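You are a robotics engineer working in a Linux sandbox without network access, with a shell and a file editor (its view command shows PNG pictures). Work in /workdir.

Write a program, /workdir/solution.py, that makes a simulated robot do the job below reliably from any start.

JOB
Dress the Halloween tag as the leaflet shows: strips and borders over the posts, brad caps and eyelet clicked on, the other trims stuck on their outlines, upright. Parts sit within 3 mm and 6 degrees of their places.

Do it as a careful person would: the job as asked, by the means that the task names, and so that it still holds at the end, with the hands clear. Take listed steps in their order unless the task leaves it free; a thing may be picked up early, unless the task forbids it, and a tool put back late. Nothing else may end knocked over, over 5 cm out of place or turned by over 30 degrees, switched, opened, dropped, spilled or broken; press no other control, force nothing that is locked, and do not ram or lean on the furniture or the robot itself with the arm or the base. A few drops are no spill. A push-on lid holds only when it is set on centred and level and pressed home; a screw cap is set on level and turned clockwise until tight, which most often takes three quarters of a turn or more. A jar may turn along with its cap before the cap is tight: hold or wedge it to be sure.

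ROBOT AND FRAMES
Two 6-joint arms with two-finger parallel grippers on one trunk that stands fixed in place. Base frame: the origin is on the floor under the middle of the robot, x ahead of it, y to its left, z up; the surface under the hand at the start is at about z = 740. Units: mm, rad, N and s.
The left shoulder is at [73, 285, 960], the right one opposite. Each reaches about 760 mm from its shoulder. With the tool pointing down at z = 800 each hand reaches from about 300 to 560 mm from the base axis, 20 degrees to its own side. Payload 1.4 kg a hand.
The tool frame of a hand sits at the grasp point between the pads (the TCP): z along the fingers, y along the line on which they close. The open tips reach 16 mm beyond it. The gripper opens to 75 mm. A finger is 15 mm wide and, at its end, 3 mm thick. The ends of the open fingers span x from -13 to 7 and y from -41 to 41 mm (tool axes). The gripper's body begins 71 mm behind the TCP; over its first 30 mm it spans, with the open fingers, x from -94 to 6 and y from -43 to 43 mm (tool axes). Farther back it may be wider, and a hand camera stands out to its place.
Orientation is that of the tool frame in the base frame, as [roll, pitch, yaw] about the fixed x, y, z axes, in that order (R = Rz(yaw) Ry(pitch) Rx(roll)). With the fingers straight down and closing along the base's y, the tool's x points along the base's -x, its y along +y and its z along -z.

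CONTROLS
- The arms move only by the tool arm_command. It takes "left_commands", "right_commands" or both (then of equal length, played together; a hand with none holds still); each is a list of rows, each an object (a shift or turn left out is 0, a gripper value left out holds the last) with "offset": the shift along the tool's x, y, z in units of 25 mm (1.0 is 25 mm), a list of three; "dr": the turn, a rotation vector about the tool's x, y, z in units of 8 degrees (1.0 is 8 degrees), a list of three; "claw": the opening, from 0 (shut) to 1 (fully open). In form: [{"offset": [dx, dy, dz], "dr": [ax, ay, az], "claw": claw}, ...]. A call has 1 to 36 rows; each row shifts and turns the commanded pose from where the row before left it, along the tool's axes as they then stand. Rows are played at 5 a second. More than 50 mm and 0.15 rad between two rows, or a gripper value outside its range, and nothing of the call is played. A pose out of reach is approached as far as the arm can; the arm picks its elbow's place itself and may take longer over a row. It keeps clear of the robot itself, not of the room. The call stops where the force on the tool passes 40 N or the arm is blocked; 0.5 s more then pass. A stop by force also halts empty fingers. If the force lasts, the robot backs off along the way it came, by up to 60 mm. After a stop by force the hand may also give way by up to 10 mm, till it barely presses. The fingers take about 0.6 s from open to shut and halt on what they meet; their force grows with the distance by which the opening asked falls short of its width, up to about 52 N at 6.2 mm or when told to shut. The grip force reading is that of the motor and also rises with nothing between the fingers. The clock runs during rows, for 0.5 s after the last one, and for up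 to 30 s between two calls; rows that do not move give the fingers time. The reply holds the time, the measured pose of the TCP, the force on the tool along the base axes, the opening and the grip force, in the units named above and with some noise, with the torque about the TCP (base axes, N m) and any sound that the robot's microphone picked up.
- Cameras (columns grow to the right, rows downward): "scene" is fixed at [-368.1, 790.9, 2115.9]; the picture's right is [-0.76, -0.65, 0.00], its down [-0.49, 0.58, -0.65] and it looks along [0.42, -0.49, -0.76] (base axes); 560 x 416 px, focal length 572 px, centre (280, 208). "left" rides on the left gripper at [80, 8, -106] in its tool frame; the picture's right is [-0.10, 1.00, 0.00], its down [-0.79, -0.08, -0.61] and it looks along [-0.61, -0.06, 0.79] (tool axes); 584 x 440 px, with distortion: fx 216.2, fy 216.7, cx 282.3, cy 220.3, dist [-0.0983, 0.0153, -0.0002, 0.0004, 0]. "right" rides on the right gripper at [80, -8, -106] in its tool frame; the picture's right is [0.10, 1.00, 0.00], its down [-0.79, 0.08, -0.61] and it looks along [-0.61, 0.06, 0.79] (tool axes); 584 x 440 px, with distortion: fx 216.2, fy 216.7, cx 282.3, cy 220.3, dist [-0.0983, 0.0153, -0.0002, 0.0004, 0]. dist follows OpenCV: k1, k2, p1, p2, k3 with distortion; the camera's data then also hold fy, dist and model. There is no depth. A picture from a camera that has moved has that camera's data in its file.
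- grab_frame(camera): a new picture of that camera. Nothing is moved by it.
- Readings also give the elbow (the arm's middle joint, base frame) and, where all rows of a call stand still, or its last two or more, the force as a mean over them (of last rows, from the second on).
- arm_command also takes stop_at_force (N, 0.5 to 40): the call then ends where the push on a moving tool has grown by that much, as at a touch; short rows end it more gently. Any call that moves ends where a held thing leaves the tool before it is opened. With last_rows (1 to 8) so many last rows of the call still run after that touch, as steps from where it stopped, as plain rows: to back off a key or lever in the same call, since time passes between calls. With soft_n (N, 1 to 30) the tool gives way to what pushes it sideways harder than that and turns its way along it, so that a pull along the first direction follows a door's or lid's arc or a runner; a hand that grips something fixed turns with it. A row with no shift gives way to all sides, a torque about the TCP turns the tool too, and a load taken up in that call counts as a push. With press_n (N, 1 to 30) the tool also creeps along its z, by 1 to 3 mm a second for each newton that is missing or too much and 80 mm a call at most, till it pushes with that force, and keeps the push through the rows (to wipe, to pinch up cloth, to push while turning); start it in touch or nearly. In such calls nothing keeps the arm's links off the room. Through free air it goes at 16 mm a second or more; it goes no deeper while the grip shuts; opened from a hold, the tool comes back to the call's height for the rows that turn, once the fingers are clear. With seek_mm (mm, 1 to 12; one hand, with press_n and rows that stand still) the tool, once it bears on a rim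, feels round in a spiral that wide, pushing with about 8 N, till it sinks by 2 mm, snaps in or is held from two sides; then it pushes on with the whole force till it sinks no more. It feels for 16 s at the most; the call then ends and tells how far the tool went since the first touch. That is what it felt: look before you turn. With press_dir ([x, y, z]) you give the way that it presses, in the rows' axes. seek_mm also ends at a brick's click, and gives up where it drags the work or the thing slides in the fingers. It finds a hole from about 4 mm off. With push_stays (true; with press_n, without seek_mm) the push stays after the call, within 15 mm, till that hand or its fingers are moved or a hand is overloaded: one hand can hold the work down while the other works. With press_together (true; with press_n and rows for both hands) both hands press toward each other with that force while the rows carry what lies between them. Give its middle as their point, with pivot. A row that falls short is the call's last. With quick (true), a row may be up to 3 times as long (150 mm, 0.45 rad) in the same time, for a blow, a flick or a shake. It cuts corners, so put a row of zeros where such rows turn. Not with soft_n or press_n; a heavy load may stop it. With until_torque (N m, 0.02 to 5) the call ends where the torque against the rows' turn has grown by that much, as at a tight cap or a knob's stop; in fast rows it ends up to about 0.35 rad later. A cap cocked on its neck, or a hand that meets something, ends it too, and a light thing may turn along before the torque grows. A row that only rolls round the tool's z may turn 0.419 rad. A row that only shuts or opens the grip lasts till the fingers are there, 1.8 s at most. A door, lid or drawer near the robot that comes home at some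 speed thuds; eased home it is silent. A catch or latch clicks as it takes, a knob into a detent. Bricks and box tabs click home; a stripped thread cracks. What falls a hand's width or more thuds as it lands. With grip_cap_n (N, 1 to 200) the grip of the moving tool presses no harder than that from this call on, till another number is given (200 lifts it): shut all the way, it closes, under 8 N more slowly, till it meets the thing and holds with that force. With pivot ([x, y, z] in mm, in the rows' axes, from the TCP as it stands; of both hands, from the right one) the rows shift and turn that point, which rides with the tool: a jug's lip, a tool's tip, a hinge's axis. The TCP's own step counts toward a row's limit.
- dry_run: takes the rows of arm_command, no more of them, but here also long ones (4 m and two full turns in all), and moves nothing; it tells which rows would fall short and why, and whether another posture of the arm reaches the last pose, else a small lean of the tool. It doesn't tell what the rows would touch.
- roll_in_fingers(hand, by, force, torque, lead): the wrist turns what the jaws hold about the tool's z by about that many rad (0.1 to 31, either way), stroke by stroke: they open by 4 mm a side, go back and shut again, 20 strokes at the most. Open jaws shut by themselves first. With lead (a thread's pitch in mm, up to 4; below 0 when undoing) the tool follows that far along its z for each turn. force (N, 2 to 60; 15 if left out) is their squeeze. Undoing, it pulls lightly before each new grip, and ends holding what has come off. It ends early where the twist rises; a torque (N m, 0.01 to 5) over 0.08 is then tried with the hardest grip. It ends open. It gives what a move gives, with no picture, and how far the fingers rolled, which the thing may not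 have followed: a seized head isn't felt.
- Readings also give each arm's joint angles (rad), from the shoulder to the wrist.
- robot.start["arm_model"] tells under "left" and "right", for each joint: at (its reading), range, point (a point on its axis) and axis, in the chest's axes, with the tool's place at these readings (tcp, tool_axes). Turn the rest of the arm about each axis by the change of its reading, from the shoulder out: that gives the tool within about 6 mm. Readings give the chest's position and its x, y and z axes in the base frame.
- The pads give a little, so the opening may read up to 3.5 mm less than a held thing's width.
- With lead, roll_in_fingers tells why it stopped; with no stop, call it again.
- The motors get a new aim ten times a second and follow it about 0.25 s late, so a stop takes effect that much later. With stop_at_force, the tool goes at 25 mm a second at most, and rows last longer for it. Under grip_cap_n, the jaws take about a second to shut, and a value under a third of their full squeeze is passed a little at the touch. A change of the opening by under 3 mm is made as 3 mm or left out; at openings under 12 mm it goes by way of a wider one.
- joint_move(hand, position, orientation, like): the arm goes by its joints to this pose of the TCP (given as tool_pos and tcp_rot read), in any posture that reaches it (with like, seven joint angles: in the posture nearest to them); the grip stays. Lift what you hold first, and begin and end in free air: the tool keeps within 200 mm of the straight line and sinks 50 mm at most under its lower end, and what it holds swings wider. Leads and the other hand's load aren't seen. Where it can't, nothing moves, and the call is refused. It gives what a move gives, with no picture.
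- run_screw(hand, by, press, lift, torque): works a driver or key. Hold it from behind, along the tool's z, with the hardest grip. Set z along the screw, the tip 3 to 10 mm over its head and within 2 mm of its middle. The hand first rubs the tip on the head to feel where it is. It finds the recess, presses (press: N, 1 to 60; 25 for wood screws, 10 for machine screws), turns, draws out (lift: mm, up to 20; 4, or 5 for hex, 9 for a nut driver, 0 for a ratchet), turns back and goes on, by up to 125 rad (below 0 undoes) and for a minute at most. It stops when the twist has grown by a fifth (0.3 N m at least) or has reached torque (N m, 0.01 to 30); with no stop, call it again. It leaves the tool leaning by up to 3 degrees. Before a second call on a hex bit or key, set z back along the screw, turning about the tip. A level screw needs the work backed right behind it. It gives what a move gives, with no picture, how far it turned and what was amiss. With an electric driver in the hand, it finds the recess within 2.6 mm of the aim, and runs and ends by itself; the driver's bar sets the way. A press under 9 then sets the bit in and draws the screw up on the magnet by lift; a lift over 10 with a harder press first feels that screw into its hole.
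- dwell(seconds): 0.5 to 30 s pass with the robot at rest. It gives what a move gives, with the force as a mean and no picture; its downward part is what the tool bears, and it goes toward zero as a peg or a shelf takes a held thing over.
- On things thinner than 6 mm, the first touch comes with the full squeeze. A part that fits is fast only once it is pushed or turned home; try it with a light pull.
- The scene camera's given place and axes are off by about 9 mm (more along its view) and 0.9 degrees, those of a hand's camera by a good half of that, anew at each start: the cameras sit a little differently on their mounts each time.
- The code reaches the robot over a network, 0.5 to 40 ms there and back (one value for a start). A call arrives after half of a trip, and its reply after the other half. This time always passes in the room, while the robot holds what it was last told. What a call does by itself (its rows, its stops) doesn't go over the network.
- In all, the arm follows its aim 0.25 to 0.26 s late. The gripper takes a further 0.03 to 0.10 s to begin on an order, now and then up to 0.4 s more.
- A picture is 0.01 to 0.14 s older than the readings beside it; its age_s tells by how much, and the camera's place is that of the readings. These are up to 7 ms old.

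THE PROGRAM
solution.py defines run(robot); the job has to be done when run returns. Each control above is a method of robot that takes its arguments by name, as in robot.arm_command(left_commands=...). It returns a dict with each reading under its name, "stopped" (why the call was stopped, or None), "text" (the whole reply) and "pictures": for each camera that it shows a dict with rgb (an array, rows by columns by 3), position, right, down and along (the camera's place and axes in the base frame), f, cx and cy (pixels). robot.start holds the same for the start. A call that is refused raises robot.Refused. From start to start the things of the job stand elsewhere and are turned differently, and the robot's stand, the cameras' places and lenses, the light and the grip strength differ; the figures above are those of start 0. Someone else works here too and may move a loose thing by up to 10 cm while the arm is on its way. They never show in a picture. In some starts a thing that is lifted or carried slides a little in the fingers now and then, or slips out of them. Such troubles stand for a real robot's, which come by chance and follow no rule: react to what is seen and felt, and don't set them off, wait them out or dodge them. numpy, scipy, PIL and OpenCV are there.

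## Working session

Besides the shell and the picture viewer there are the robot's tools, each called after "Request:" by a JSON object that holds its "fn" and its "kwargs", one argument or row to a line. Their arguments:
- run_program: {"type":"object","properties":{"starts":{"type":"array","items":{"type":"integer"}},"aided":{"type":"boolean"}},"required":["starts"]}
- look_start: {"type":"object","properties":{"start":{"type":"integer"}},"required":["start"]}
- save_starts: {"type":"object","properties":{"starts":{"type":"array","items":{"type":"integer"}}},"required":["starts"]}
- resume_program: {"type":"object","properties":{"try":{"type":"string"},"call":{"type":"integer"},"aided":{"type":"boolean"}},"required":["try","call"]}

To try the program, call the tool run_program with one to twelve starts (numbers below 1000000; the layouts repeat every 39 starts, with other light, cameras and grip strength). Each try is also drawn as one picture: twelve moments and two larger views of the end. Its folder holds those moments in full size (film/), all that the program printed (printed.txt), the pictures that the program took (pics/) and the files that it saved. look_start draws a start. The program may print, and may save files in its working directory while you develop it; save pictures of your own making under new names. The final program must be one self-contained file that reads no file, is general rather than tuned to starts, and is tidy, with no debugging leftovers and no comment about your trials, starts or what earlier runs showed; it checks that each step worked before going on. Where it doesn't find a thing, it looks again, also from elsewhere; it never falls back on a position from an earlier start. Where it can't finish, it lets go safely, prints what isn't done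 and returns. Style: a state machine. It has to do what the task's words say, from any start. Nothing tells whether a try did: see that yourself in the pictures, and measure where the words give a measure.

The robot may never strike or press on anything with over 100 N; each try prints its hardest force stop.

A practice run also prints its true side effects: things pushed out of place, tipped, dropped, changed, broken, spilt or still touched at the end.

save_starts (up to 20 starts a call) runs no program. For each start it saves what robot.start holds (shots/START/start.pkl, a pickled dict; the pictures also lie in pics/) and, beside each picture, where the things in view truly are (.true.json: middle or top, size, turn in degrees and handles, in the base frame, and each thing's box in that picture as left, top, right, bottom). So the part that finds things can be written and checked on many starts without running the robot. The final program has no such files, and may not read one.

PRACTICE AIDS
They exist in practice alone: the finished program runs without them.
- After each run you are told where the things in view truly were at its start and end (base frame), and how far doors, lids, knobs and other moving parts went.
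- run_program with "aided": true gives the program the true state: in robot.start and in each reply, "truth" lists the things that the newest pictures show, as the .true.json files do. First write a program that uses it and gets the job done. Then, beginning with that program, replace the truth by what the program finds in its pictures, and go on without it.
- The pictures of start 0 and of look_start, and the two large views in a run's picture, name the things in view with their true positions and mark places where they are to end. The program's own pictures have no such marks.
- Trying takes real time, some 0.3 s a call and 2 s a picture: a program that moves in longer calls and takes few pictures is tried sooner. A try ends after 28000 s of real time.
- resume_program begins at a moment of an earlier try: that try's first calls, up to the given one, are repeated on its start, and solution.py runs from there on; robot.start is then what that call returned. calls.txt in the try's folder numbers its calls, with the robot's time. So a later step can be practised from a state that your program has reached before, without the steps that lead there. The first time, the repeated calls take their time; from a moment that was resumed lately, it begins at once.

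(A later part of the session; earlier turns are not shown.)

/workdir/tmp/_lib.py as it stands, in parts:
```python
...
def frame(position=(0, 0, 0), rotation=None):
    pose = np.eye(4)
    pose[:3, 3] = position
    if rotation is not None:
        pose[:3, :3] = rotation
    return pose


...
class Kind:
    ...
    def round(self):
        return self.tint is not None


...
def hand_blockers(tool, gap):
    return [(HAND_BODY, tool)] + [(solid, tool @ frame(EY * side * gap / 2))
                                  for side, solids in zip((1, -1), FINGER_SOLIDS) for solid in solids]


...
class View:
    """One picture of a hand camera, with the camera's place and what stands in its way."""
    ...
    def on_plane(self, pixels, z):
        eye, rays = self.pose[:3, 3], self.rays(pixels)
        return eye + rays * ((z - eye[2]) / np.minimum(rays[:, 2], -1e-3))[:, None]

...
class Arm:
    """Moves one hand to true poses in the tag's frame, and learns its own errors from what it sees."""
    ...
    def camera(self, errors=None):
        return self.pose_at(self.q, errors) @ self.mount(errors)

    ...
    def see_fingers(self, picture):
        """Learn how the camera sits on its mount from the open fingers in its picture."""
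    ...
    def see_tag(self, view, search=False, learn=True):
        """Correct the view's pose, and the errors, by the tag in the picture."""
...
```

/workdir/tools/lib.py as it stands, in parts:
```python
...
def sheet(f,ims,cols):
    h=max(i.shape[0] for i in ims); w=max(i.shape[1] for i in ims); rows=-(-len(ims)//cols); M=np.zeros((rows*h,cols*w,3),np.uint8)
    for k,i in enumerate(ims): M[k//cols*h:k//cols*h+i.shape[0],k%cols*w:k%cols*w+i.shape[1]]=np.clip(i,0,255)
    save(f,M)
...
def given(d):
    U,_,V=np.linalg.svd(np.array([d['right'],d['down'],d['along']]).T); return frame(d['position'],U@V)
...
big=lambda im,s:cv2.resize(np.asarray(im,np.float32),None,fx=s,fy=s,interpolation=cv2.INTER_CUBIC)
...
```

```bash
cd /workdir && cat src/c_vision.py src/d_arm.py
```

```text
# ---------------------------------------------------------------- pictures and pose fitting

SAMPLES = np.arange(-6, 7)
STEP_FILTER = -SAMPLES * np.exp(-SAMPLES ** 2 / 4.5)
STEP_FILTER /= STEP_FILTER[:6].sum()
LINE_FILTER = (1 - SAMPLES ** 2 / 5) * np.exp(-SAMPLES ** 2 / 10)
LINE_FILTER = (LINE_FILTER - LINE_FILTER.mean()) / 2.5


@dataclass
class Fit:
    pose: np.ndarray        # in the tag's frame
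    cov: np.ndarray         # in the thing's own axes
    score: float            # share of the probes in view that found their edge
    count: int              # how many did


class View:
    """One picture of a hand camera, with the camera's place and what stands in its way."""

    def __init__(self, picture):
        self.rgb = np.asarray(picture["rgb"], np.float32)
        self.focal = np.array([picture["f"], picture.get("fy", picture["f"])])
        self.centre = np.array([picture["cx"], picture["cy"]]) - 0.5
        self.dist = np.array(picture.get("dist", np.zeros(5)), float)
        self.pose = np.eye(4)
        self.blockers = []

    def project(self, points):
        local = carry(inv(self.pose), points)
        xy = local[..., :2] / np.maximum(local[..., 2:], 1.0)
        x, y = xy[..., :1], xy[..., 1:]
        r2 = np.minimum(x * x + y * y, 9)
        k1, k2, p1, p2, k3 = self.dist
        xy = xy * (1 + r2 * (k1 + r2 * (k2 + r2 * k3)))
        xy += np.concatenate([2 * p1 * x * y + p2 * (r2 + 2 * x * x), 2 * p2 * x * y + p1 * (r2 + 2 * y * y)], -1)
        return np.where(local[..., 2:] > 5, xy * self.focal + self.centre, -1e4)

    def rays(self, pixels):
        matrix = np.array([[self.focal[0], 0, self.centre[0]], [0, self.focal[1], self.centre[1]], [0, 0, 1]])
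        xy = cv2.undistortPointsIter(np.reshape(pixels, (-1, 1, 2)).astype(float), matrix, self.dist,
                                     None, None, (3, 20, 1e-6)).reshape(-1, 2)
        return unit(at_height(xy, 1) @ self.pose[:3, :3].T)

    def on_plane(self, pixels, z):
        eye, rays = self.pose[:3, 3], self.rays(pixels)
        return eye + rays * ((z - eye[2]) / np.minimum(rays[:, 2], -1e-3))[:, None]

    def sample(self, pixels):
        pixels = np.asarray(pixels, np.float32)
        return cv2.remap(self.rgb, pixels.reshape(len(pixels), -1, 2), None, cv2.INTER_CUBIC,
                         borderMode=cv2.BORDER_REPLICATE).reshape(*pixels.shape[:-1], 3)

    def sees(self, points, margin=1.0):
        pixels = self.project(points)
        seen = (pixels > 4).all(1) & (pixels < np.array(self.rgb.shape[1::-1]) - 5).all(1)
        for solid, pose in self.blockers:
            back = inv(pose)
            seen &= ~solid.hides(carry(back, self.pose[:3, 3]), carry(back, points), margin)
        return seen

    def silhouette(self, solid, pose):
        """Probes round the outline that a convex body shows."""
        pixels = self.project(carry(pose, solid.corners))
        local = carry(inv(self.pose) @ pose, solid.corners)
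        if (local[:, 2] < 5).any():
            return NO_PROBES
        order = cv2.convexHull((local[:, :2] / local[:, 2:]).astype(np.float32), returnPoints=False).ravel()
        order = np.r_[order, order[0]]
        corners = solid.corners[order]
        run = np.r_[0, np.cumsum(np.linalg.norm(np.diff(pixels[order], axis=0), axis=1))]
        count = int(np.clip(run[-1] / 3, 16, 160))
        marks = (np.arange(count) + 0.5) / count * run[-1]
        points = np.stack([np.interp(marks, run, corners[:, k]) for k in range(3)], 1)
        along = unit(np.diff(corners, axis=0))[np.searchsorted(run, marks) - 1]
        outward = unit(np.cross(along, points - carry(inv(pose), self.pose[:3, 3])))
        return probe_rows(points, along, outward, solid.tint)

    def probes(self, shape, pose):
        """The shape's probes that this picture should show."""
        eye = carry(inv(pose), self.pose[:3, 3])
        rim = shape.rim.copy()
        rim[((eye - rim[:, :3]) * rim[:, 6:9]).sum(1) > 0, 2] = 0
        groups = [rim, shape.marks[shape.marks[:, 2] < eye[2]] if shape.facing_up else shape.marks]
        for solid in shape.solids:
            if solid.tint is not None:
                rows = self.silhouette(solid, pose)
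                for other in shape.solids:
                    if other is not solid:
                        rows = rows[~other.hides(eye, rows[:, :3], 0.3)]
                groups.append(rows)
        rows = np.concatenate(groups)
        return rows[self.sees(carry(pose, rows[:, :3]))] if len(rows) else rows

    def measure(self, rows, pose, reach):
        """Look for each probe's edge across its line, up to reach pixels away.

        Gives the offsets in pixels, their rates of change with the pose, the contrasts,
        and which probes were fit to be used.
        """
        points, turn = carry(pose, rows[:, :3]), pose[:3, :3]
        pixels = self.project(points)
        rate = np.stack([self.project(points + 0.05 * axis) - pixels for axis in turn.T], -1) / 0.05
        along = unit(np.einsum("nij,nj->ni", rate, rows[:, 3:6]))
        across = np.c_[along[:, 1], -along[:, 0]]
        scale = np.einsum("ni,nij,nj->n", across, rate, rows[:, 6:9])
        across *= np.sign(scale)[:, None]
        width, room = rows[:, 12] * abs(scale), rows[:, 13] * abs(scale)
        pitch = np.maximum(np.maximum(0.5, width / 5), reach / 12)
        half = int(math.ceil(reach / max(0.5, reach / 12))) + 1
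        offsets = np.arange(-half - 6, half + 7) * pitch[:, None]
        line = pixels[:, None] + offsets[..., None] * across[:, None]
        profile = sum(self.sample(line + side * along[:, None]) for side in (-0.8, 0, 0.8)) / 3 + 12
        signal = np.log(np.maximum(profile, 1)) if reach > 3 else profile / profile.mean(1, keepdims=True)
        windows = np.lib.stride_tricks.sliding_window_view(np.einsum("nsc,nc->ns", signal, rows[:, 9:12]), 13, 1)
        answer = np.einsum("nsk,nk->ns", windows, np.where(rows[:, 12:13] > 0, LINE_FILTER, STEP_FILTER))
        left, middle, right, offsets = answer[:, :-2], answer[:, 1:-1], answer[:, 2:], offsets[:, 7:-7]
        peaks = (middle >= left) & (middle > right) & (abs(offsets) <= np.minimum(reach + 0.5, room)[:, None])
        merit = np.where(peaks, middle * np.exp(-0.5 * (offsets / reach) ** 2), -1)
        pick = np.arange(len(rows)), merit.argmax(1)
        bend = np.minimum(left[pick] - 2 * middle[pick] + right[pick], -1e-9)
        offset = offsets[pick] + pitch * np.clip(0.5 * (left[pick] - right[pick]) / bend, -1, 1)
        gradient = np.einsum("ni,nij->nj", across, rate)
        usable = room >= min(reach, 8)
        contrast = np.where((merit[pick] > 0) & usable, middle[pick], 0)
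        return offset, np.c_[gradient, np.cross(rows[:, :3], gradient)], contrast, usable

    def fit(self, shape, guess, cov, reach=5.0, start=None):
        """Move a shape from its guessed pose, with that covariance, onto its edges in the picture."""
        pose, prior = guess if start is None else start, np.linalg.inv(cov)
        reaches = np.geomspace(reach, 1.5, 2 + int(2.2 * math.log(reach / 1.5)))
        for reach in reaches:
            rows = self.probes(shape, pose)
            if len(rows) < 6:
                return Fit(guess, cov, 0.0, 0)
            offset, rate, contrast, usable = self.measure(rows, pose, reach)
            trust = np.clip(contrast / shape.contrast - 0.5, 0, 1)
            moved, step = untwist(inv(guess) @ pose), np.zeros(6)
            for slack in np.geomspace(reach, max(0.3, reach / 6), 5):
                miss = offset - rate @ step
                weight = trust / (1 + (miss / slack) ** 2) ** 2
                weight *= min(1, 60 / (weight.sum() + 1e-9)) / max(0.35, reach / 5) ** 2
                known = prior + rate.T @ (rate * weight[:, None])
                step = np.linalg.solve(known, rate.T @ (weight * offset) - prior @ moved)
            pose = pose @ twist(step)
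        found = int(((abs(offset - rate @ step) < 0.8) & (contrast > shape.contrast * 0.7)).sum())
        return Fit(pose, np.linalg.inv(known), found / max(usable.sum(), 1), found)

    def from_above(self, centre, half, z, step):
        """The plane at height z as a square picture in log colour, and where it is in view."""
        count = 4 * int(half / step / 4 + 1)
        axis = np.arange(-count, count + 1, 4) * step
        coarse = at_height(np.stack(np.meshgrid(axis, axis, indexing="ij"), -1).reshape(-1, 2) + centre[:2], z)
        layers = np.c_[self.project(coarse), self.sees(coarse, 2.0)].reshape(len(axis), -1, 3).astype(np.float32)
        layers = cv2.warpAffine(layers, np.eye(2, 3) * 4, (2 * count + 1,) * 2)
        return np.log(np.maximum(self.sample(layers[..., :2]), 0) + 12), layers[..., 2] > 0.99

    def scan(self, shape, centre, half, z, yaws, step=1.25, count=3):
        """Likely poses of a flat shape that lies at height z, up to half away from the centre."""
        rows = np.r_[shape.marks, shape.rim]
        rows = rows[::1 + len(rows) // 130]
        border = int(np.linalg.norm(rows[:, :2], axis=1).max() / step) + 2
        image, seen = self.from_above(centre, half + border * step, z + rows[:, 2].max(), step)
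        size = len(image) - 2 * border

        @functools.lru_cache(None)
        def slopes(tint):
            level = cv2.GaussianBlur(image @ np.float32(tint), (0, 0), 0.8)
            return np.gradient(level)

        @functools.lru_cache(None)
        def answer(tint, heading):
            along_x, along_y = slopes(tint)
            steep = np.hypot(along_x, along_y) + 1e-6
            facing = -(along_x * math.cos(heading * math.pi / 8) + along_y * math.sin(heading * math.pi / 8)) / steep
            value = np.maximum(facing, 0) ** 4 * np.minimum(steep / (0.3 * shape.contrast), 1) ** 2
            return np.where(seen, cv2.dilate(value, np.ones((3, 3))), np.float32(0.4))

        scores = np.zeros((len(yaws), size, size), np.float32)
        for score, yaw in zip(scores, yaws):
            cells = np.round(rows[:, :3] @ rot(EZ * yaw).T / step).astype(int) + border
            headings = np.round((np.arctan2(rows[:, 7], rows[:, 6]) + yaw) * 8 / math.pi).astype(int) % 16
            for (i, j, _), heading, tint in zip(cells, headings, rows[:, 9:12]):
                score += answer(tuple(tint), heading)[i:i + size, j:j + size]
        best, poses = cv2.GaussianBlur(scores.max(0), (0, 0), 0.7) / len(rows), []
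        while len(poses) < count and best.max() > 0.5:
            i, j = np.unravel_index(best.argmax(), best.shape)
            poses.append(flat(*(centre[:2] + (np.array([i, j]) - size // 2) * step), z, yaws[scores[:, i, j].argmax()]))
            cv2.circle(best, (int(j), int(i)), int(12 / step), 0, -1)
        return poses

    def patches(self, tint, least=0.25):
        """Middles of the patches that stand out from their surroundings by this tint, strongest first."""
        level = cv2.GaussianBlur(np.log(self.rgb + 12) @ np.float32(tint), (0, 0), 1.2)
        level -= cv2.morphologyEx(level, cv2.MORPH_OPEN, np.ones((61, 61), np.uint8))
        count, labels, _, middles = cv2.connectedComponentsWithStats((level > least).astype(np.uint8))
        return middles[1:]


# ---------------------------------------------------------------- one arm

JOINT_LOW = np.array([-2.583, -1.536, 0.035, -1.536, 0.035, -2.059])
JOINT_HIGH = np.array([3.019, 2.059, 3.054, 1.536, 3.107, 2.059])
UPPER_ARM, FOREARM, ELBOW_BEND, WRIST, TOOL = 264.0, 252.24, 0.2402, 74.0, np.array([44.0, 0.0, 166.3])
FRICTION = np.array([5, 16, -11, -8, 9, 9]) * 1e-3      # how far each joint trails its aim
STIFFNESS = np.array([80, 80, 80, 10, 10, 10]) * 1e3    # N mm per rad
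FULL_GAP = 75.0
TAG_GUESS = (465.0, 30.0, 753.0)                        # in the base frame, before it is seen

# What the readings do not tell: one vector of errors, learnt from pictures of the tag.
OFFSET, PLAY, SAG, BASE, MOUNT = slice(0, 6), slice(6, 12), slice(12, 15), slice(15, 21), slice(21, 27)
ERROR_SIZES = np.r_[[0.04] * 6, [0.0015] * 6, [0.004] * 3, [80, 80, 10], [0.02, 0.02, 0.08], [3.5, 3.5, 6], [0.006] * 3]


def spin(axis, angle):
    c, s = math.cos(angle), math.sin(angle)
    return np.array([[[1, 0, 0], [0, c, -s], [0, s, c]], [[c, 0, s], [0, 1, 0], [-s, 0, c]],
                     [[c, -s, 0], [s, c, 0], [0, 0, 1]]][axis])


def tool_turn(yaw, tilt=0.0, roll=0.0):
    """Fingers down, then leant: tilt swings them away from the camera, roll lowers one of them."""
    return spin(2, yaw) @ spin(0, roll) @ spin(1, -tilt) @ np.diag([-1.0, 1.0, -1.0])


def links(sign, q):
    """The tool's pose in the base frame, and each joint's axis and a point on it."""
    turn = spin(2, sign * q[0])
    points, axes = [np.array([60.0, -300.0 * sign, 960.0])], [sign * EZ] + [turn[:, 1]] * 3
    points.append(points[0] + 20 * turn[:, 0])
    for angle, link in zip(q[1:4], ((0, 0, UPPER_ARM), (-60, 0, 245), (0, 0, WRIST))):
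        turn = turn @ spin(1, angle)
        points.append(points[-1] + turn @ link)
    axes.append(sign * turn[:, 0])
    turn = turn @ spin(0, sign * (q[4] - math.pi / 2)) @ spin(2, sign * q[5])
    return frame(points[-1] + turn @ TOOL, turn), np.array(axes + [sign * turn[:, 2]]), np.array(points + points[-1:])


def joints_of(sign, pose):
    """Joint angles for a tool pose in the base frame, or None when the arm is too short."""
    wrist = pose[:3, 3] - pose[:3, :3] @ TOOL - (60.0, -300.0 * sign, 960.0)
    heading = math.atan2(wrist[1], wrist[0])
    turn = spin(2, -heading) @ pose[:3, :3]
    pitch = (math.atan2(turn[0, 2], turn[2, 2]) + 1) % (2 * math.pi) - 1
    out, up = math.hypot(wrist[0], wrist[1]) - WRIST * math.sin(pitch) - 20, wrist[2] - WRIST * math.cos(pitch)
    bend = (out * out + up * up - UPPER_ARM ** 2 - FOREARM ** 2) / (2 * UPPER_ARM * FOREARM)
    if abs(bend) > 1:
        return None
    elbow = math.acos(bend)
    shoulder = math.atan2(out, up) - math.atan2(FOREARM * math.sin(elbow), UPPER_ARM + FOREARM * bend)
    return np.array([sign * heading, shoulder, elbow + ELBOW_BEND, pitch - shoulder - elbow - ELBOW_BEND,
                     math.pi / 2 - sign * math.asin(np.clip(turn[1, 2], -1, 1)),
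                     sign * math.atan2(turn[1, 0], turn[1, 1])])


def weight_on_joints(q):
    """Rough gravity torque on shoulder, elbow and wrist, N m."""
    lean = np.sin(np.cumsum(q[1:4]) - (0, ELBOW_BEND, 0))
    return np.cumsum((lean * (8.5, 5.0, 1.0))[::-1])[::-1]


def camera_given(picture):
    u, _, v = np.linalg.svd(np.array([picture["right"], picture["down"], picture["along"]]).T)
    return frame(picture["position"], u @ v)


class Arm:
    """Moves one hand to true poses in the tag's frame, and learns its own errors from what it sees."""

    def __init__(self, robot, side):
        self.robot, self.side, self.sign = robot, side, -1 if side == "left" else 1
        self.errors, self.cov = np.zeros(len(ERROR_SIZES)), np.diag(ERROR_SIZES ** 2)
        self.from_base = inv(frame(TAG_GUESS))
        self.q = None
        self.note(robot.start)
        self.aim = self.q.copy()
        self.given_mount = inv(links(self.sign, self.q)[0]) @ camera_given(robot.start["pictures"][side])

    def note(self, reply):
        side = self.side
        self.reply = reply
        self.gap, self.squeeze = reply[side + "_finger_gap"], reply[side + "_finger_force"]
        self.moved_to(frame(reply[side + "_tool_pos"], Rotation.from_euler("xyz", reply[side + "_tcp_rot"]).as_matrix()))

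    def moved_to(self, reading):
        """Take a new reading; the play of each joint is forgotten as it turns."""
        q = joints_of(self.sign, reading)
        if q is None:
            q = np.delete(self.reply[self.side + "_joint angles"], 2)
        if self.q is not None:
            keep = np.ones(len(self.errors))
            keep[PLAY] = 0.9 * np.exp(-abs(q - self.q) / 0.3)
            self.errors *= keep
            self.cov = self.cov * np.outer(keep, keep) + np.diag((1 - keep ** 2) * ERROR_SIZES ** 2)
        self.q = q

    def joint_errors(self, q, errors):
        return errors[OFFSET] + errors[PLAY] + np.r_[0, errors[SAG] * weight_on_joints(q), 0, 0]

    def base(self, errors):
        hub = frame((60.0, -300.0 * self.sign, 960.0))
        return self.from_base @ hub @ twist(errors[BASE]) @ inv(hub)

    def pose_at(self, q, errors=None):
        errors = self.errors if errors is None else errors
        return self.base(errors) @ links(self.sign, q + self.joint_errors(q, errors))[0]

    def mount(self, errors=None):
        return self.given_mount @ twist((self.errors if errors is None else errors)[MOUNT])

    @property
    def pose(self):
        return self.pose_at(self.q)

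    def joints_for(self, pose):
        """The readings at which the tool truly has this pose, or None."""
        q = joints_of(self.sign, inv(self.base(self.errors)) @ pose)
        return None if q is None else q - self.joint_errors(q, self.errors)

    def camera(self, errors=None):
        return self.pose_at(self.q, errors) @ self.mount(errors)

    def doubt(self, place):
        """For a pose that follows from the errors: its rates of change with them, and its covariance."""
        back, steps = inv(place(self.errors)), ERROR_SIZES * 1e-3
        rate = np.array([untwist(back @ place(self.errors + step)) for step in np.diag(steps)]).T / steps
        return rate, rate @ self.cov @ rate.T + spread(0.1, 0.03)

    def learn(self, place, pose, cov):
        """Take in that such a pose has turned out to be this one, with this covariance."""
        rate, doubt = self.doubt(place)
        gain = self.cov @ rate.T @ np.linalg.inv(doubt)
        for _ in range(3):
            self.errors = self.errors + gain @ untwist(inv(place(self.errors)) @ pose)
        self.cov = self.cov - gain @ (doubt - cov) @ gain.T

    def snap(self):
        picture = self.robot.grab_frame(camera=self.side)["pictures"][self.side]
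        self.moved_to(camera_given(picture) @ inv(self.given_mount))
        view = View(picture)
        view.pose = self.camera()
        view.blockers = hand_blockers(self.pose, self.gap)
        return view

    def see_fingers(self, picture):
        """Learn how the camera sits on its mount from the open fingers in its picture."""
        def place(errors):
            return inv(self.mount(errors))

        view, shape, doubt = View(picture), finger_shape(self.gap), self.doubt(place)[1]
        guess = place(self.errors)
        fit = max((view.fit(shape, guess, doubt, 14, frame(EZ * depth) @ guess) for depth in (0, -7, 7)),
                  key=lambda fit: fit.score)
        if fit.score > 0.7:
            self.learn(place, fit.pose, fit.cov)
        return fit.score > 0.7

    def see_tag(self, view, search=False, learn=True):
        """Correct the view's pose, and the errors, by the tag in the picture."""
        def place(errors):
            return inv(self.camera(errors))

        doubt = self.doubt(place)[1]
        reach = np.clip(2 + 2 * math.sqrt(doubt[:3, :3].trace()), 4, 10)
        starts = [None]
        if search:
            starts += [view.fit(TAG_BODY, pose, spread(15, 4), 10).pose
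                       for pose in view.scan(TAG_BODY, np.zeros(2), search, 0, np.arange(-15, 16, 3) * DEG, 3.0)]
        fit = max((view.fit(TAG, np.eye(4), doubt, reach if start is None else 4, start) for start in starts),
                  key=lambda fit: fit.count)
        if fit.score < 0.55 or fit.count < 40:
            return None
        correction = inv(fit.pose)
        if learn:
            self.learn(place, inv(correction @ view.pose), fit.cov)
        view.pose = correction @ view.pose
        view.blockers = hand_blockers(view.pose @ inv(self.mount()), self.gap) + view.blockers[5:]
        return fit

    def play(self, aims, claws=None, **options):
        """Send the arm through these joint aims, as rows that keep within a row's limits."""
        rows = []
        for aim, claw in zip(aims, claws or itertools.repeat(None)):
            step = untwist(inv(links(self.sign, self.aim)[0]) @ links(self.sign, aim)[0])
            count = int(max(norm(step[:3]) / 40, norm(step[3:]) / 0.12, abs(aim - self.aim).max() / 0.15)) + 1
            poses = [links(self.sign, q)[0] for q in np.linspace(self.aim, aim, count + 1)]
            for before, after in zip(poses, poses[1:]):
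                step = untwist(inv(before) @ after)
                rows.append({"offset": (step[:3] / 25).tolist(), "dr": (step[3:] / (8 * DEG)).tolist()})
                if claw is not None:
                    rows[-1]["claw"] = float(np.clip(claw / FULL_GAP, 0, 1))
            self.aim = np.array(aim)
        for first in range(0, len(rows), 36):
            self.note(self.robot.arm_command(**{self.side + "_commands": rows[first:first + 36]}, **options))
            if self.reply["stopped"]:
                self.aim = self.q.copy()
                return False
        return True

    def shaken(self, q, count=8, strength=1.5):
        """Aims that swing about q and die away, so that friction leaves no joint behind."""
        return [q + FRICTION * strength * (1 - 0.85 * k / count) * (-1) ** k for k in range(count)] + [q, q]
```

```bash
cd /workdir && cat tools/lib.py dev/x1.py dev/e5.py; cat tools/fing.py; ls runs shots/0 shots/0/pics; cat shots/0/pics/*scene*.true.json | head -c 5000
```

```text
import sys,glob,pickle,time
sys.path.insert(0,'/workdir/tools')
src=''.join(open(f).read() for f in sorted(glob.glob('/workdir/src/*.py')))
open('/workdir/tmp/_lib.py','w').write(src)
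exec(compile(src,'/workdir/tmp/_lib.py','exec'))
np.set_printoptions(precision=2,suppress=True,linewidth=200)
def save(f,im): cv2.imwrite(f,np.clip(im,0,255).astype(np.uint8)[...,::-1] if im.ndim==3 else np.clip(im,0,255).astype(np.uint8))
def draw(view,items,s=3,crop=None,reach=1.5):
    im=cv2.resize(np.clip(view.rgb,0,255).astype(np.uint8),None,fx=s,fy=s,interpolation=cv2.INTER_CUBIC); allp=[]
    for shape,pose in items:
        rows=view.probes(shape,pose)
        if not len(rows): continue
        off,_,con,us=view.measure(rows,pose,reach); px=view.project(carry(pose,rows[:,:3])); allp.append(px)
        for p,o,c,u in zip(px,off,con,us):
            col=(0,255,0) if abs(o)<.8 and c>shape.contrast*.7 else (255,0,0) if u else (0,128,255)
            cv2.circle(im,tuple(int(round(v)) for v in ((p+.5)*s-.5)*4),4,col,-1,cv2.LINE_AA,2)
    if crop is not None:
        if len(crop)==2:
            c=np.concatenate(allp).mean(0) if allp else (292,150); x0=int(np.clip(c[0]-crop[0]/2,0,584-crop[0])); y0=int(np.clip(c[1]-crop[1]/2,0,440-crop[1])); crop=(x0,y0,x0+crop[0],y0+crop[1])
        im=im[crop[1]*s:crop[3]*s,crop[0]*s:crop[2]*s].copy()
    return im
def sheet(f,ims,cols):
    h=max(i.shape[0] for i in ims); w=max(i.shape[1] for i in ims); rows=-(-len(ims)//cols); M=np.zeros((rows*h,cols*w,3),np.uint8)
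    for k,i in enumerate(ims): M[k//cols*h:k//cols*h+i.shape[0],k%cols*w:k%cols*w+i.shape[1]]=np.clip(i,0,255)
    save(f,M)
def label(im,t):
    im=np.ascontiguousarray(im); cv2.putText(im,str(t),(3,13),0,.45,(0,0,0),3); cv2.putText(im,str(t),(3,13),0,.45,(0,255,255),1); return im
def given(d):
    U,_,V=np.linalg.svd(np.array([d['right'],d['down'],d['along']]).T); return frame(d['position'],U@V)
def mkview(d):
    v=View(dict(rgb=d['rgb'],f=d['focal'][0],fy=d['focal'][1],cx=d['centre'][0]+.5,cy=d['centre'][1]+.5,dist=d['dist'])); v.pose=d['pose'].copy(); return v
gam=lambda im,g=.6:255*(np.clip(im,0,255)/255.)**g
big=lambda im,s:cv2.resize(np.asarray(im,np.float32),None,fx=s,fy=s,interpolation=cv2.INTER_CUBIC)
def planeview(v,origin,a,b,ra,rb,s,step=10,g=.6,marks=True):
    """columns along a (range ra), rows along b (range rb, increasing upward)"""
    A=np.arange(ra[0],ra[1],1/s); B=np.arange(rb[1],rb[0],-1/s)
    P=np.asarray(origin,float)+A[None,:,None]*np.asarray(a,float)+B[:,None,None]*np.asarray(b,float)
    m=np.ascontiguousarray(gam(v.sample(v.project(P)),g).astype(np.uint8))
    if marks: gridon(m,ra,rb,s,step)
    return m
def gridon(m,ra,rb,s,step=10):
    for x in range(-(-ra[0]//step)*step,ra[1],step):
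        c=int(round((x-ra[0])*s)); cv2.putText(m,str(x),(c-8,10),0,.35,(0,255,255),1)
        for y in range(-(-rb[0]//step)*step,rb[1],step):
            r=int(round((rb[1]-y)*s)); cv2.drawMarker(m,(c,r),(0,255,255),0,3); cv2.putText(m,str(y),(1,r+4),0,.35,(0,255,255),1)
    return m


import pickle, time
np.set_printoptions(precision=2,suppress=True,linewidth=200)
LOG=[]
def rec(arm,view,tag,**k):
    LOG.append(dict(side=arm.side,tag=tag,rgb=view.rgb.astype(np.uint8),focal=view.focal,centre=view.centre,dist=view.dist,pose=view.pose.copy(),q=arm.q.copy(),aim=arm.aim.copy(),gap=arm.gap,tool=arm.pose,mount=arm.mount(),given=arm.given_mount,reply={k:v for k,v in arm.reply.items() if k not in('pictures','truth','arm_model')},**k))
def look(arm,tag,reaches=(5,3,2,1.5),**k):
    v=arm.snap(); f=arm.learn(v,TAG,lambda e:inv(arm.camera(e)),reaches,0.35); v.pose=inv(f.pose) if f.score>.35 else arm.camera(); rec(arm,v,tag,score=f.score,count=f.count,**k); print(arm.side,tag,'%.2f'%f.score,f.count,arm.pose[:3,3]); return v
def go(arm,p,yaw=0,tilt=0,roll=0,claw=None,shake=True):
    q=arm.joints_for(frame(p,tool_turn(yaw*DEG,tilt*DEG,roll*DEG)))
    if q is None or (q<JOINT_LOW).any() or (q>JOINT_HIGH).any(): print('no ik',p,yaw,tilt,roll); return False
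    a=[q]+(arm.shaken(q) if shake else [q])
    if not arm.play(a,[claw]*len(a)): print('STOP',arm.reply['stopped']); return False
    if shake: arm.aim=arm.q.copy()
    return True
def acquire(arm):
    v=arm.snap(); best=None
    OUT=Shape([],edge(TAG_OUTLINE,0,DARK,5),0.15)
    for dx in (-24,-12,0,12,24):
        for dy in (-24,-12,0,12,24):
            f=v.fit(OUT,frame((dx,dy,0)),spread(20,4),(12,8,5,3)); f=v.fit(TAG,f.pose,spread(5,2),(4,3,2,1.5))
            if best is None or f.count>best.count: best=f
    print('acq',best.score,best.count,untwist(best.pose))
    T=inv(v.pose)@best.pose
    for k in range(3):
        here=inv(arm.camera()); steps=np.diag(ERROR_SIZES*1e-3)
        rate=np.array([untwist(inv(here)@inv(arm.camera(arm.errors+s))) for s in steps]).T/np.diag(steps)
        arm.errors=arm.errors+arm.cov@rate.T@np.linalg.solve(rate@arm.cov@rate.T,untwist(inv(here)@T))
def run(robot):
    L,R=Arm(robot,'left'),Arm(robot,'right')
    for a in (L,R): a.from_base=frame((-390,15,-753))
    try:
        go(R,(-120,-420,200),0,10,shake=False)
        go(L,(20,10,90),-20,0); acquire(L); look(L,'cal')
        for p,y,t,r in (((10,0,60),-50,20,0),((0,20,50),20,15,0),((-20,0,50),-30,-20,0),((0,0,50),-30,10,20)):
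            go(L,p,y,t,r); look(L,'cal',(12,8,5,3,2,1.5))
        go(L,(0,150,110),0,10)
        for c in (75,50,25,0):
            L.play([L.aim]*3,[c]*3); look(L,'claw')
        go(L,(0,0,70),-20,0,shake=False)
        for y,t,r in ((-20,0,0),(-20,15,0),(-20,30,0),(-20,38,0),(-20,-12,0),(-20,-22,0),(-20,10,25),(-20,10,-25)):
            if not go(L,(-20,0,30),y,t,r): continue
            look(L,'hover'); go(L,(-20,0,-4),y,t,r,shake=False); look(L,'touch',ang=(y,t,r))
            if t in (0,30):
                q=L.q.copy(); P,ax,pt=links(L.sign,q); Jv=np.cross(ax,P[:3,3]-pt)
                for F in (5,10,15,20,25,30):
                    ok=L.play([q+Jv@(-EZ*F)/STIFFNESS]*3); look(L,'press',F=F); print(F,L.reply['left_force'],L.reply['left_ft_torque'],(L.aim-L.q)*1000,L.reply['stopped'])
                    if not ok: break
            go(L,(-20,0,40),y,t,r,shake=False)
        L.play([L.aim]*2,[40]*2)
        go(L,(0,60,60),0,0)
        go(R,(-40,-60,120),40,20); go(L,(0,200,90),0,0,shake=False); go(R,(-20,-20,110),40,10); acquire(R); look(R,'cal')
        for p,y,t,r in (((0,-20,70),70,30,0),((0,-20,70),0,20,0)):
            go(R,p,y,t,r); look(R,'cal',(12,8,5,3,2,1.5))
        go(R,(-30,-100,170),85,35)
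        for p,y,t in (((-30,70,50),0,0),((-30,60,50),-90,0),((-30,90,50),-45,0),((-30,110,50),60,0),((0,80,60),0,40)):
            if go(L,p,y,t): look(L,'seen'); look(R,'sees')
    finally:
        pickle.dump(LOG,open('log.pkl','wb'))
exec(open('/workdir/tools/lib.py').read())
import scipy.sparse as sp
from scipy.sparse.linalg import spsolve
def rd(r,h): return frame(r[h+'_tool_pos'],Rotation.from_euler('xyz',r[h+'_tcp_rot']).as_matrix())
D=[];G={}
for s in range(39):
    st=pickle.load(open(f'shots/{s}/start.pkl','rb'))
    for h in ('left','right'):
        G[s,h]=inv(rd(st,h))@given(st['pictures'][h]); v=View(st['pictures'][h]); v.rgb=v.rgb.astype(np.uint8); D.append(((s,h),v,75.,1.))
for d in pickle.load(open('runs/005_start0/log.pkl','rb')):
    if d['tag']=='claw': D.append(((0,'right'),View(d),d['read']['right_finger_gap'],3.))
for d in pickle.load(open('runs/009_start0/log.pkl','rb')):
    if d['tag'] in('claw','cal','hover'): D.append(((0,d['side']),mkview(d),d['gap'],3. if d['tag']=='claw' else 1))
# outline from base outer corner, over the tip, down the inner edge
V0=np.array([[8,22.5,-61],[8,22,-52],[7,14,-33],[6,6,-13],[5.5,3.8,0],[5,1.5,13.3],[4,0,14.8],[-4,0,15],[-15,.8,0],[-28,1.7,-16],[-42,2.5,-30]],float)
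N=[4,8,8,6,6,2,3,6,6,4]
def rows(V,gap):
    R=[]
    for s in (1,-1):
        W=(V+(0,gap/2,0))*(1,s,1)
        for k,n in enumerate(N):
            if k>=5 and gap<44: continue
            t=((np.arange(n)+.5)/n)[:,None]; P=W[k]*(1-t)+W[k+1]*t; a=np.tile(unit(W[k+1]-W[k]),(n,1))
            R.append(probe_rows(P,a,-s*unit(np.cross(a,P-(80,0,-106))),DARK))
    return np.concatenate(R)
keys=list(G); X={k:np.zeros(6) for k in keys}; V=V0.copy(); sg=np.r_[[3.5]*3,[.008]*3]
for it,reach in enumerate((14,10,8,5,3,3,2,2,1.5,1.5)):
    nv=V.size; A=np.zeros((nv+6*len(keys),)*2); b=np.zeros(len(A)); st=[]
    for key,v,gap,w0 in D:
        rgb=v.rgb; v.rgb=rgb.astype(np.float32); M=G[key]@twist(X[key]); v.pose=M
        r=rows(V,gap); off,rate,con,us=v.measure(r,np.eye(4),reach); v.rgb=rgb
        w=w0*(gap>1)*np.clip(con/.3-.5,0,1)/(1+(off/max(.5,reach/2))**2)**2/.4**2*.3
        JV=np.stack([np.einsum('ni,ni->n',rate[:,:3],rows(V+d.reshape(V.shape)*.01,gap)[:,:3]-r[:,:3])/.01 for d in np.eye(nv)],1)
        JM=rate@np.array([untwist(M@inv(G[key]@twist(X[key]+d*1e-4)))/1e-4 for d in np.eye(6)]).T
        J=np.c_[JV,JM]; ix=np.r_[np.arange(nv),nv+6*keys.index(key)+np.arange(6)]
        A[np.ix_(ix,ix)]+=J.T@(J*w[:,None]); b[ix]+=J.T@(w*off); st.append(((abs(off)<.6)&(con>.2)).mean())
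    pw=np.r_[np.full(nv,1/(1.5 if it>2 else .02)**2),np.tile(1/sg**2,len(keys))]; cur=np.r_[(V-V0).ravel(),np.concatenate([X[k] for k in keys])]
    dx=np.linalg.solve(A+np.diag(pw),b-pw*cur); V=V+dx[:nv].reshape(V.shape)
    for i,k in enumerate(keys): X[k]=X[k]+dx[nv+6*i:nv+6*i+6]
    print(it,np.percentile(st,[0,10,50,90]))
print(V.round(1).tolist()); Z=np.array([X[k] for k in keys]); print(Z.mean(0)*[1,1,1,57,57,57],Z.std(0)*[1,1,1,57,57,57]); print(X[0,'left'],X[0,'right'])
pickle.dump((V,X,G),open('tmp/fing.pkl','wb'))
ims=[]
for key,v,gap,w0 in D[:2]+D[79:84:2]+[D[int(np.argmin(st))]]:
    v.rgb=gam(v.rgb).astype(np.float32); v.pose=G[key]@twist(X[key]); ims.append(draw(v,[(Shape([],rows(V,gap),.1,False),np.eye(4))],2,(70,150,500,340)))
sheet('tmp/a.png',ims,2)
for key,v,gap,w0 in D[78:]:
    v.rgb=v.rgb.astype(np.float32); v.pose=G[key]@twist(X[key]); r=rows(V,gap); off,rate,con,us=v.measure(r,np.eye(4),3); o=[]
    for s in (1,-1):
        for lo,hi in ((-12,16),(-50,-16)):
            k=(r[:,1]*s>0)&(r[:,0]>0)&(r[:,2]>lo)&(r[:,2]<hi)&(con>.25); o.append(np.median(off[k]/rate[k,1])*s if k.any() else np.nan)
    print(key,gap,np.array(o))
L=pickle.load(open('runs/009_start0/log.pkl','rb')); M=G[0,'left']@twist(X[0,'left'])
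print('kin',untwist(inv(M)@L[-2]['mount'])*[1,1,1,57,57,57])
for d in L:
    if d['tag']=='touch':
        v=mkview(d); f=v.fit(TAG,np.eye(4),spread(2,1)); T=inv(f.pose)@v.pose@inv(M); print(d['ang'],'up in tool',T[2,:3].round(3).tolist(),'h %.2f'%T[2,3])
runs:
002_start1
004_start0
005_start0
006_start0
007_start0
007_start1
007_start39
008_start0
008_start1
008_start39
009_start0

shots/0:
pics
start.pkl

shots/0/pics:
000_left.json
000_left.png
000_left.true.json
000_right.json
000_right.png
000_right.true.json
000_scene.json
000_scene.png
000_scene.true.json
{"time_s": 0.0, "things": [{"name": "glitter strip", "centre": [390.0, 90.0, 757.0], "size": [14.0, 204.0, 3.0], "yaw": -90.0, "tilt": 0, "foot_top_z": [756.0, 759.0], "box": [204, 211, 257, 251]}, {"name": "glitter strip", "centre": [390.0, -120.0, 757.0], "size": [14.0, 204.0, 3.0], "yaw": -90.0, "tilt": 0, "foot_top_z": [756.0, 759.0], "box": [290, 198, 304, 209]}, {"name": "pumpkin border", "centre": [490.0, 215.0, 757.0], "size": [120.0, 29.0, 3.0], "yaw": -90.0, "tilt": 0, "foot_top_z": [756.0, 759.0], "box": [158, 225, 192, 253]}, {"name": "bone border", "centre": [425.0, 215.0, 757.0], "size": [120.0, 20.0, 3.0], "yaw": -90.0, "tilt": 0, "foot_top_z": [756.0, 759.0], "box": [174, 236, 208, 265]}, {"name": "cat picture", "centre": [350.0, 215.0, 759.0], "size": [76.0, 54.0, 5.0], "yaw": -90.0, "tilt": 0, "foot_top_z": [756.0, 761.0], "box": [193, 251, 226, 279]}, {"name": "poison label", "centre": [485.0, -205.0, 760.0], "size": [37.0, 30.0, 7.0], "yaw": -90.0, "tilt": 0, "foot_top_z": [756.0, 763.0]}, {"name": "venom label", "centre": [485.0, -285.0, 760.0], "size": [37.0, 25.0, 7.0], "yaw": -90.0, "tilt": 0, "foot_top_z": [756.0, 763.0], "box": [283, 143, 293, 151]}, {"name": "paper rosette", "centre": [383.0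, -196.0, 755.0], "size": [23.0, 23.0, 13.0], "yaw": -39.0, "tilt": 0, "foot_top_z": [748.0, 761.0], "box": [292, 175, 298, 182]}, {"name": "paper rosette", "centre": [352.0, -312.0, 755.0], "size": [23.0, 23.0, 13.0], "yaw": -60.0, "tilt": 0, "foot_top_z": [748.0, 761.0], "box": [321, 160, 328, 167]}, {"name": "paper rosette", "centre": [395.0, -284.0, 755.0], "size": [23.0, 23.0, 13.0], "yaw": -72.0, "tilt": 0, "foot_top_z": [748.0, 761.0], "box": [305, 159, 313, 166]}, {"name": "chipboard bat", "centre": [266.0, 215.0, 760.0], "size": [35.0, 12.0, 7.0], "yaw": -90.0, "tilt": 0, "foot_top_z": [756.0, 763.0], "box": [227, 277, 236, 286]}, {"name": "brad cap", "centre": [284.0, -222.0, 754.0], "size": [16.0, 16.0, 12.0], "yaw": 178.0, "tilt": 0, "foot_top_z": [748.0, 760.0]}, {"name": "brad cap", "centre": [287.0, -164.0, 754.0], "size": [16.0, 16.0, 12.0], "yaw": 36.0, "tilt": 0, "foot_top_z": [748.0, 760.0]}, {"name": "brad cap", "centre": [333.0, -174.0, 754.0], "size": [16.0, 16.0, 12.0], "yaw": 35.0, "tilt": 0, "foot_top_z": [748.0, 760.0]}, {"name": "brad cap", "centre": [313.0, -414.0, 746.0], "size": [16.0, 16.0, 12.0], "yaw": 134.0, "tilt": 0, "foot_top_z": [740.0, 752.0]}, {"name": "tufted eyelet", "centre": [256.0, -314.0, 757.0], "size": [18.0, 18.0, 31.0], "yaw": -168.0, "tilt": 92, "foot_top_z": [747.0, 766.0], "box": [344, 174, 354, 182]}]}
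```

View /workdir/shots/0/pics/000_scene.png

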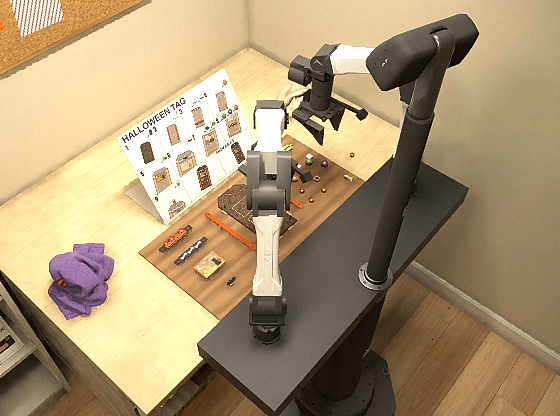

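```bash
cd /workdir && cat tools/t4.py tools/t2.py tools/tab.py; python3 - <<'E'
exec(open('/workdir/tools/lib.py').read())
st=pickle.load(open('shots/0/start.pkl','rb'))
print(st.keys()); print(st['text'][:3000])
sheet('tmp/a.png',[st['pictures']['left']['rgb'],st['pictures']['right']['rgb']],2)
E
```

```text
exec(open('/workdir/tools/lib.py').read())
class Rb: pass
V,X,G=pickle.load(open('tmp/fing.pkl','rb')); ims=[]
for s,h in ((3,'left'),(32,'right'),(1,'left'),(2,'left')):
    r=Rb(); r.start=pickle.load(open(f'shots/{s}/start.pkl','rb'))
    a=Arm(r,h); ok=a.see_fingers(r.start['pictures'][h]); v=View(r.start['pictures'][h]); v.pose=a.mount()
    f=v.fit(finger_shape(75),np.eye(4),spread(5,1),2); print(s,h,a.errors[MOUNT],X[s,h],f.score,untwist(f.pose),np.sqrt(np.diag(f.cov)))
    v.rgb=gam(v.rgb).astype(np.float32); ims.append(draw(v,[(finger_shape(75),np.eye(4))],2,(70,130,500,340)))
for s,h in ((2,'left'),(12,'left'),(7,'left'),(5,'right')):
    r=Rb(); r.start=pickle.load(open(f'shots/{s}/start.pkl','rb'))
    a=Arm(r,h); ok=a.see_fingers(r.start['pictures'][h]); v=View(r.start['pictures'][h]); v.pose=a.camera(); v.blockers=hand_blockers(a.pose,75); f=a.see_tag(v,200)
    ims.append(draw(v,[(TAG,np.eye(4))],3,(286,160)))
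sheet('tmp/a.png',ims,2)
exec(open('/workdir/tools/lib.py').read())
L=pickle.load(open('runs/009_start0/log.pkl','rb'))
def line(im,v,a,b,c,s):
    P=v.project(np.linspace(a,b,40)); P=P[(abs(P)<2000).all(1)]
    cv2.polylines(im,[((P+.5)*s).astype(np.int32)],False,c,1,cv2.LINE_AA)
ims=[]
for d in [[d for d in L if d['tag']=='sees'][0],[d for d in L if d['tag']=='cal'][-2],L[0],[d for d in L if d['tag']=='claw'][-1]]:
    v=mkview(d); s=1.6; im=np.ascontiguousarray(big(gam(v.rgb),s).clip(0,255).astype(np.uint8))
    B=at_height(np.r_[BOARD,BOARD[:1]],-5)
    for a,b in zip(B,B[1:]): line(im,v,a,b,(0,255,0),s)
    for y in (-205,205): line(im,v,(168,y,-13),(352,y,253),(255,0,0),s)
    line(im,v,(168,-205,-13),(168,205,-13),(255,0,0),s)
    line(im,v,(-235,-600,-13),(-235,600,-13),(0,0,255),s)
    for x,z in ((130,893),(130,863)): line(im,v,(x-390,-400,z-753),(x-390,400,z-753),(255,0,255),s)
    ims.append(im)
sheet('tmp/a.png',ims,2)
import json,sys,pickle
for s in range(39):
    try: d=json.load(open(f'shots/{s}/pics/000_left.true.json'))
    except: continue
    st=pickle.load(open(f'shots/{s}/start.pkl','rb'))
    print(s,st['left_tool_pos'],st['right_tool_pos'],st['chest position'])
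    print('   ',' | '.join(f"{t['name'].split()[0][:4]} {t['centre'][0]:.0f},{t['centre'][1]:.0f},{t['centre'][2]:.0f} y{t['yaw']:.0f}"+(f" t{t['tilt']}" if t['tilt'] else '') for t in d['things']))
dict_keys(['stopped', 'text', 't', 'left_tool_pos', 'left_tcp_rot', 'left_force', 'left_ft_torque', 'left_finger_gap', 'left_finger_force', 'left_joint angles', 'left_elbow', 'right_tool_pos', 'right_tcp_rot', 'right_force', 'right_ft_torque', 'right_finger_gap', 'right_finger_force', 'right_joint angles', 'right_elbow', 'chest position', 'chest axes', 'pictures', 'arm_model'])
t: 0.0
left_tool_pos: [273.5, 9.3, 963.1]
left_tcp_rot: [-3.14, 0.009, 3.138]
left_force: [-0.3, -0.4, -0.6]
left_ft_torque: [0.01, 0.0, -0.01]
left_finger_gap: 75.0
left_finger_force: 0.0
left_joint angles: [0.848, 0.45, 0.0, 1.337, 1.347, 1.576, 0.845]
left_elbow: [149.0, 199.0, 1198.0]
right_tool_pos: [306.9, -247.5, 961.9]
right_tcp_rot: [3.137, 0.0, -3.14]
right_force: [0.2, -0.3, -0.9]
right_ft_torque: [0.01, -0.03, 0.0]
right_finger_gap: 75.0
right_finger_force: 0.0
right_joint angles: [0.176, 0.089, 0.0, 1.805, 1.246, 1.566, 0.175]
right_elbow: [102.9, -292.0, 1223.2]
chest position: [0.0, -0.2, 960.0]
chest axes: [[1.0, 0.0004, 0.0], [-0.0004, 1.0, 0.0], [0.0, 0.0, 1.0]]
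```

View /workdir/tmp/a.png

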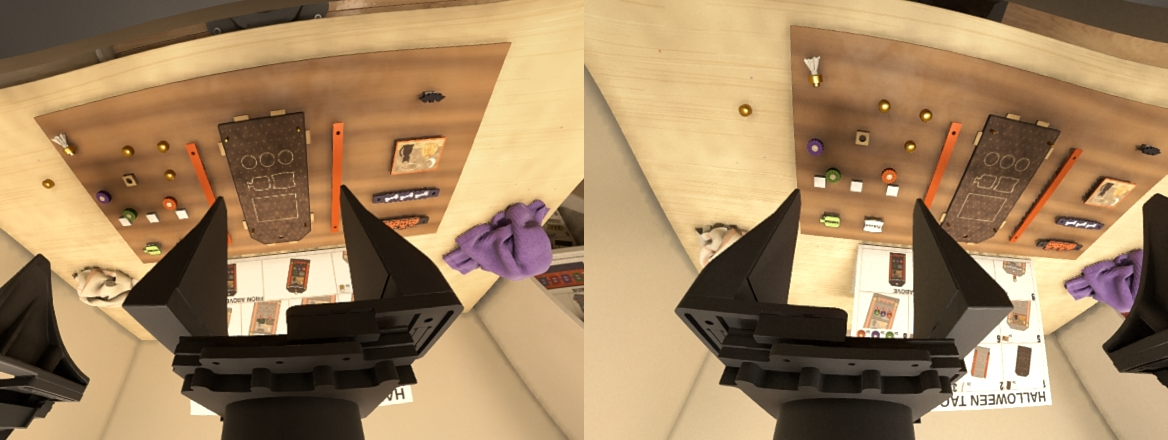

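```bash
cd /workdir && python3 - <<'E'
exec(open('/workdir/tools/lib.py').read())
class Rb: pass
r=Rb(); r.start=st=pickle.load(open('shots/0/start.pkl','rb'))
sc=View(st['pictures']['scene']); sc.pose=frame((-390,15,-753))@given(st['pictures']['scene'])
print('board corner',sc.on_plane([(138,252)],-5), 'leaflet foot',sc.on_plane([(163,223)],-13))
for z in (107,120,140): print(z,sc.on_plane([(198,347),(395,160),(469,188),(275,409)],z)+(390,-15,753))
print('slab lower corner',[ (sc.on_plane([(199,357)],z)+(390,-15,753)).round() for z in (70,80,90,100,110)])
for z in (150,180,200,220,250): print(z,sc.on_plane([(118,140),(224,68)],z))
a=Arm(r,'right'); a.see_fingers(st['pictures']['right']); v=View(st['pictures']['right']); v.pose=a.camera(); v.blockers=hand_blockers(a.pose,75); f=a.see_tag(v,200)
for z in (150,180,200,220,250): print(z,v.on_plane([(468,403)],z))
print(v.on_plane([(438,262),(275,245)],-13))
im=big(st['pictures']['scene']['rgb'][40:260,90:300],4); sheet('tmp/a.png',[im],1)
E
```

```text
board corner [[197.32 321.83  -5.  ]] leaflet foot [[228.54 196.64 -13.  ]]
107 [[ 185.7   437.83  860.  ]
 [ 170.68 -399.11  860.  ]
 [ -60.75 -441.7   860.  ]
 [ -51.6   432.54  860.  ]]
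120 [[ 179.96  441.48  873.  ]
 [ 165.11 -386.79  873.  ]
 [ -63.93 -428.95  873.  ]
 [ -54.87  436.25  873.  ]]
140 [[ 171.14  447.1   893.  ]
 [ 156.53 -367.84  893.  ]
 [ -68.82 -409.32  893.  ]
 [ -59.91  441.96  893.  ]]
slab lower corner [array([[181., 444., 823.]]), array([[177., 447., 833.]]), array([[173., 450., 843.]]), array([[169., 452., 853.]]), array([[164., 455., 863.]])]
150 [[ 463.11  135.9   150.  ]
 [ 468.21 -341.34  150.  ]]
180 [[ 432.9   152.47  180.  ]
 [ 437.88 -312.96  180.  ]]
200 [[ 412.77  163.52  200.  ]
 [ 417.66 -294.04  200.  ]]
220 [[ 392.63  174.57  220.  ]
 [ 397.44 -275.13  220.  ]]
250 [[ 362.43  191.14  250.  ]
 [ 367.1  -246.75  250.  ]]
150 [[1138.71  995.48  150.  ]]
180 [[894.04 763.22 180.  ]]
200 [[730.92 608.38 200.  ]]
220 [[567.81 453.54 220.  ]]
250 [[323.14 221.28 250.  ]]
[[ 180.67  197.19  -13.  ]
 [ 171.64 -207.4   -13.  ]]
```

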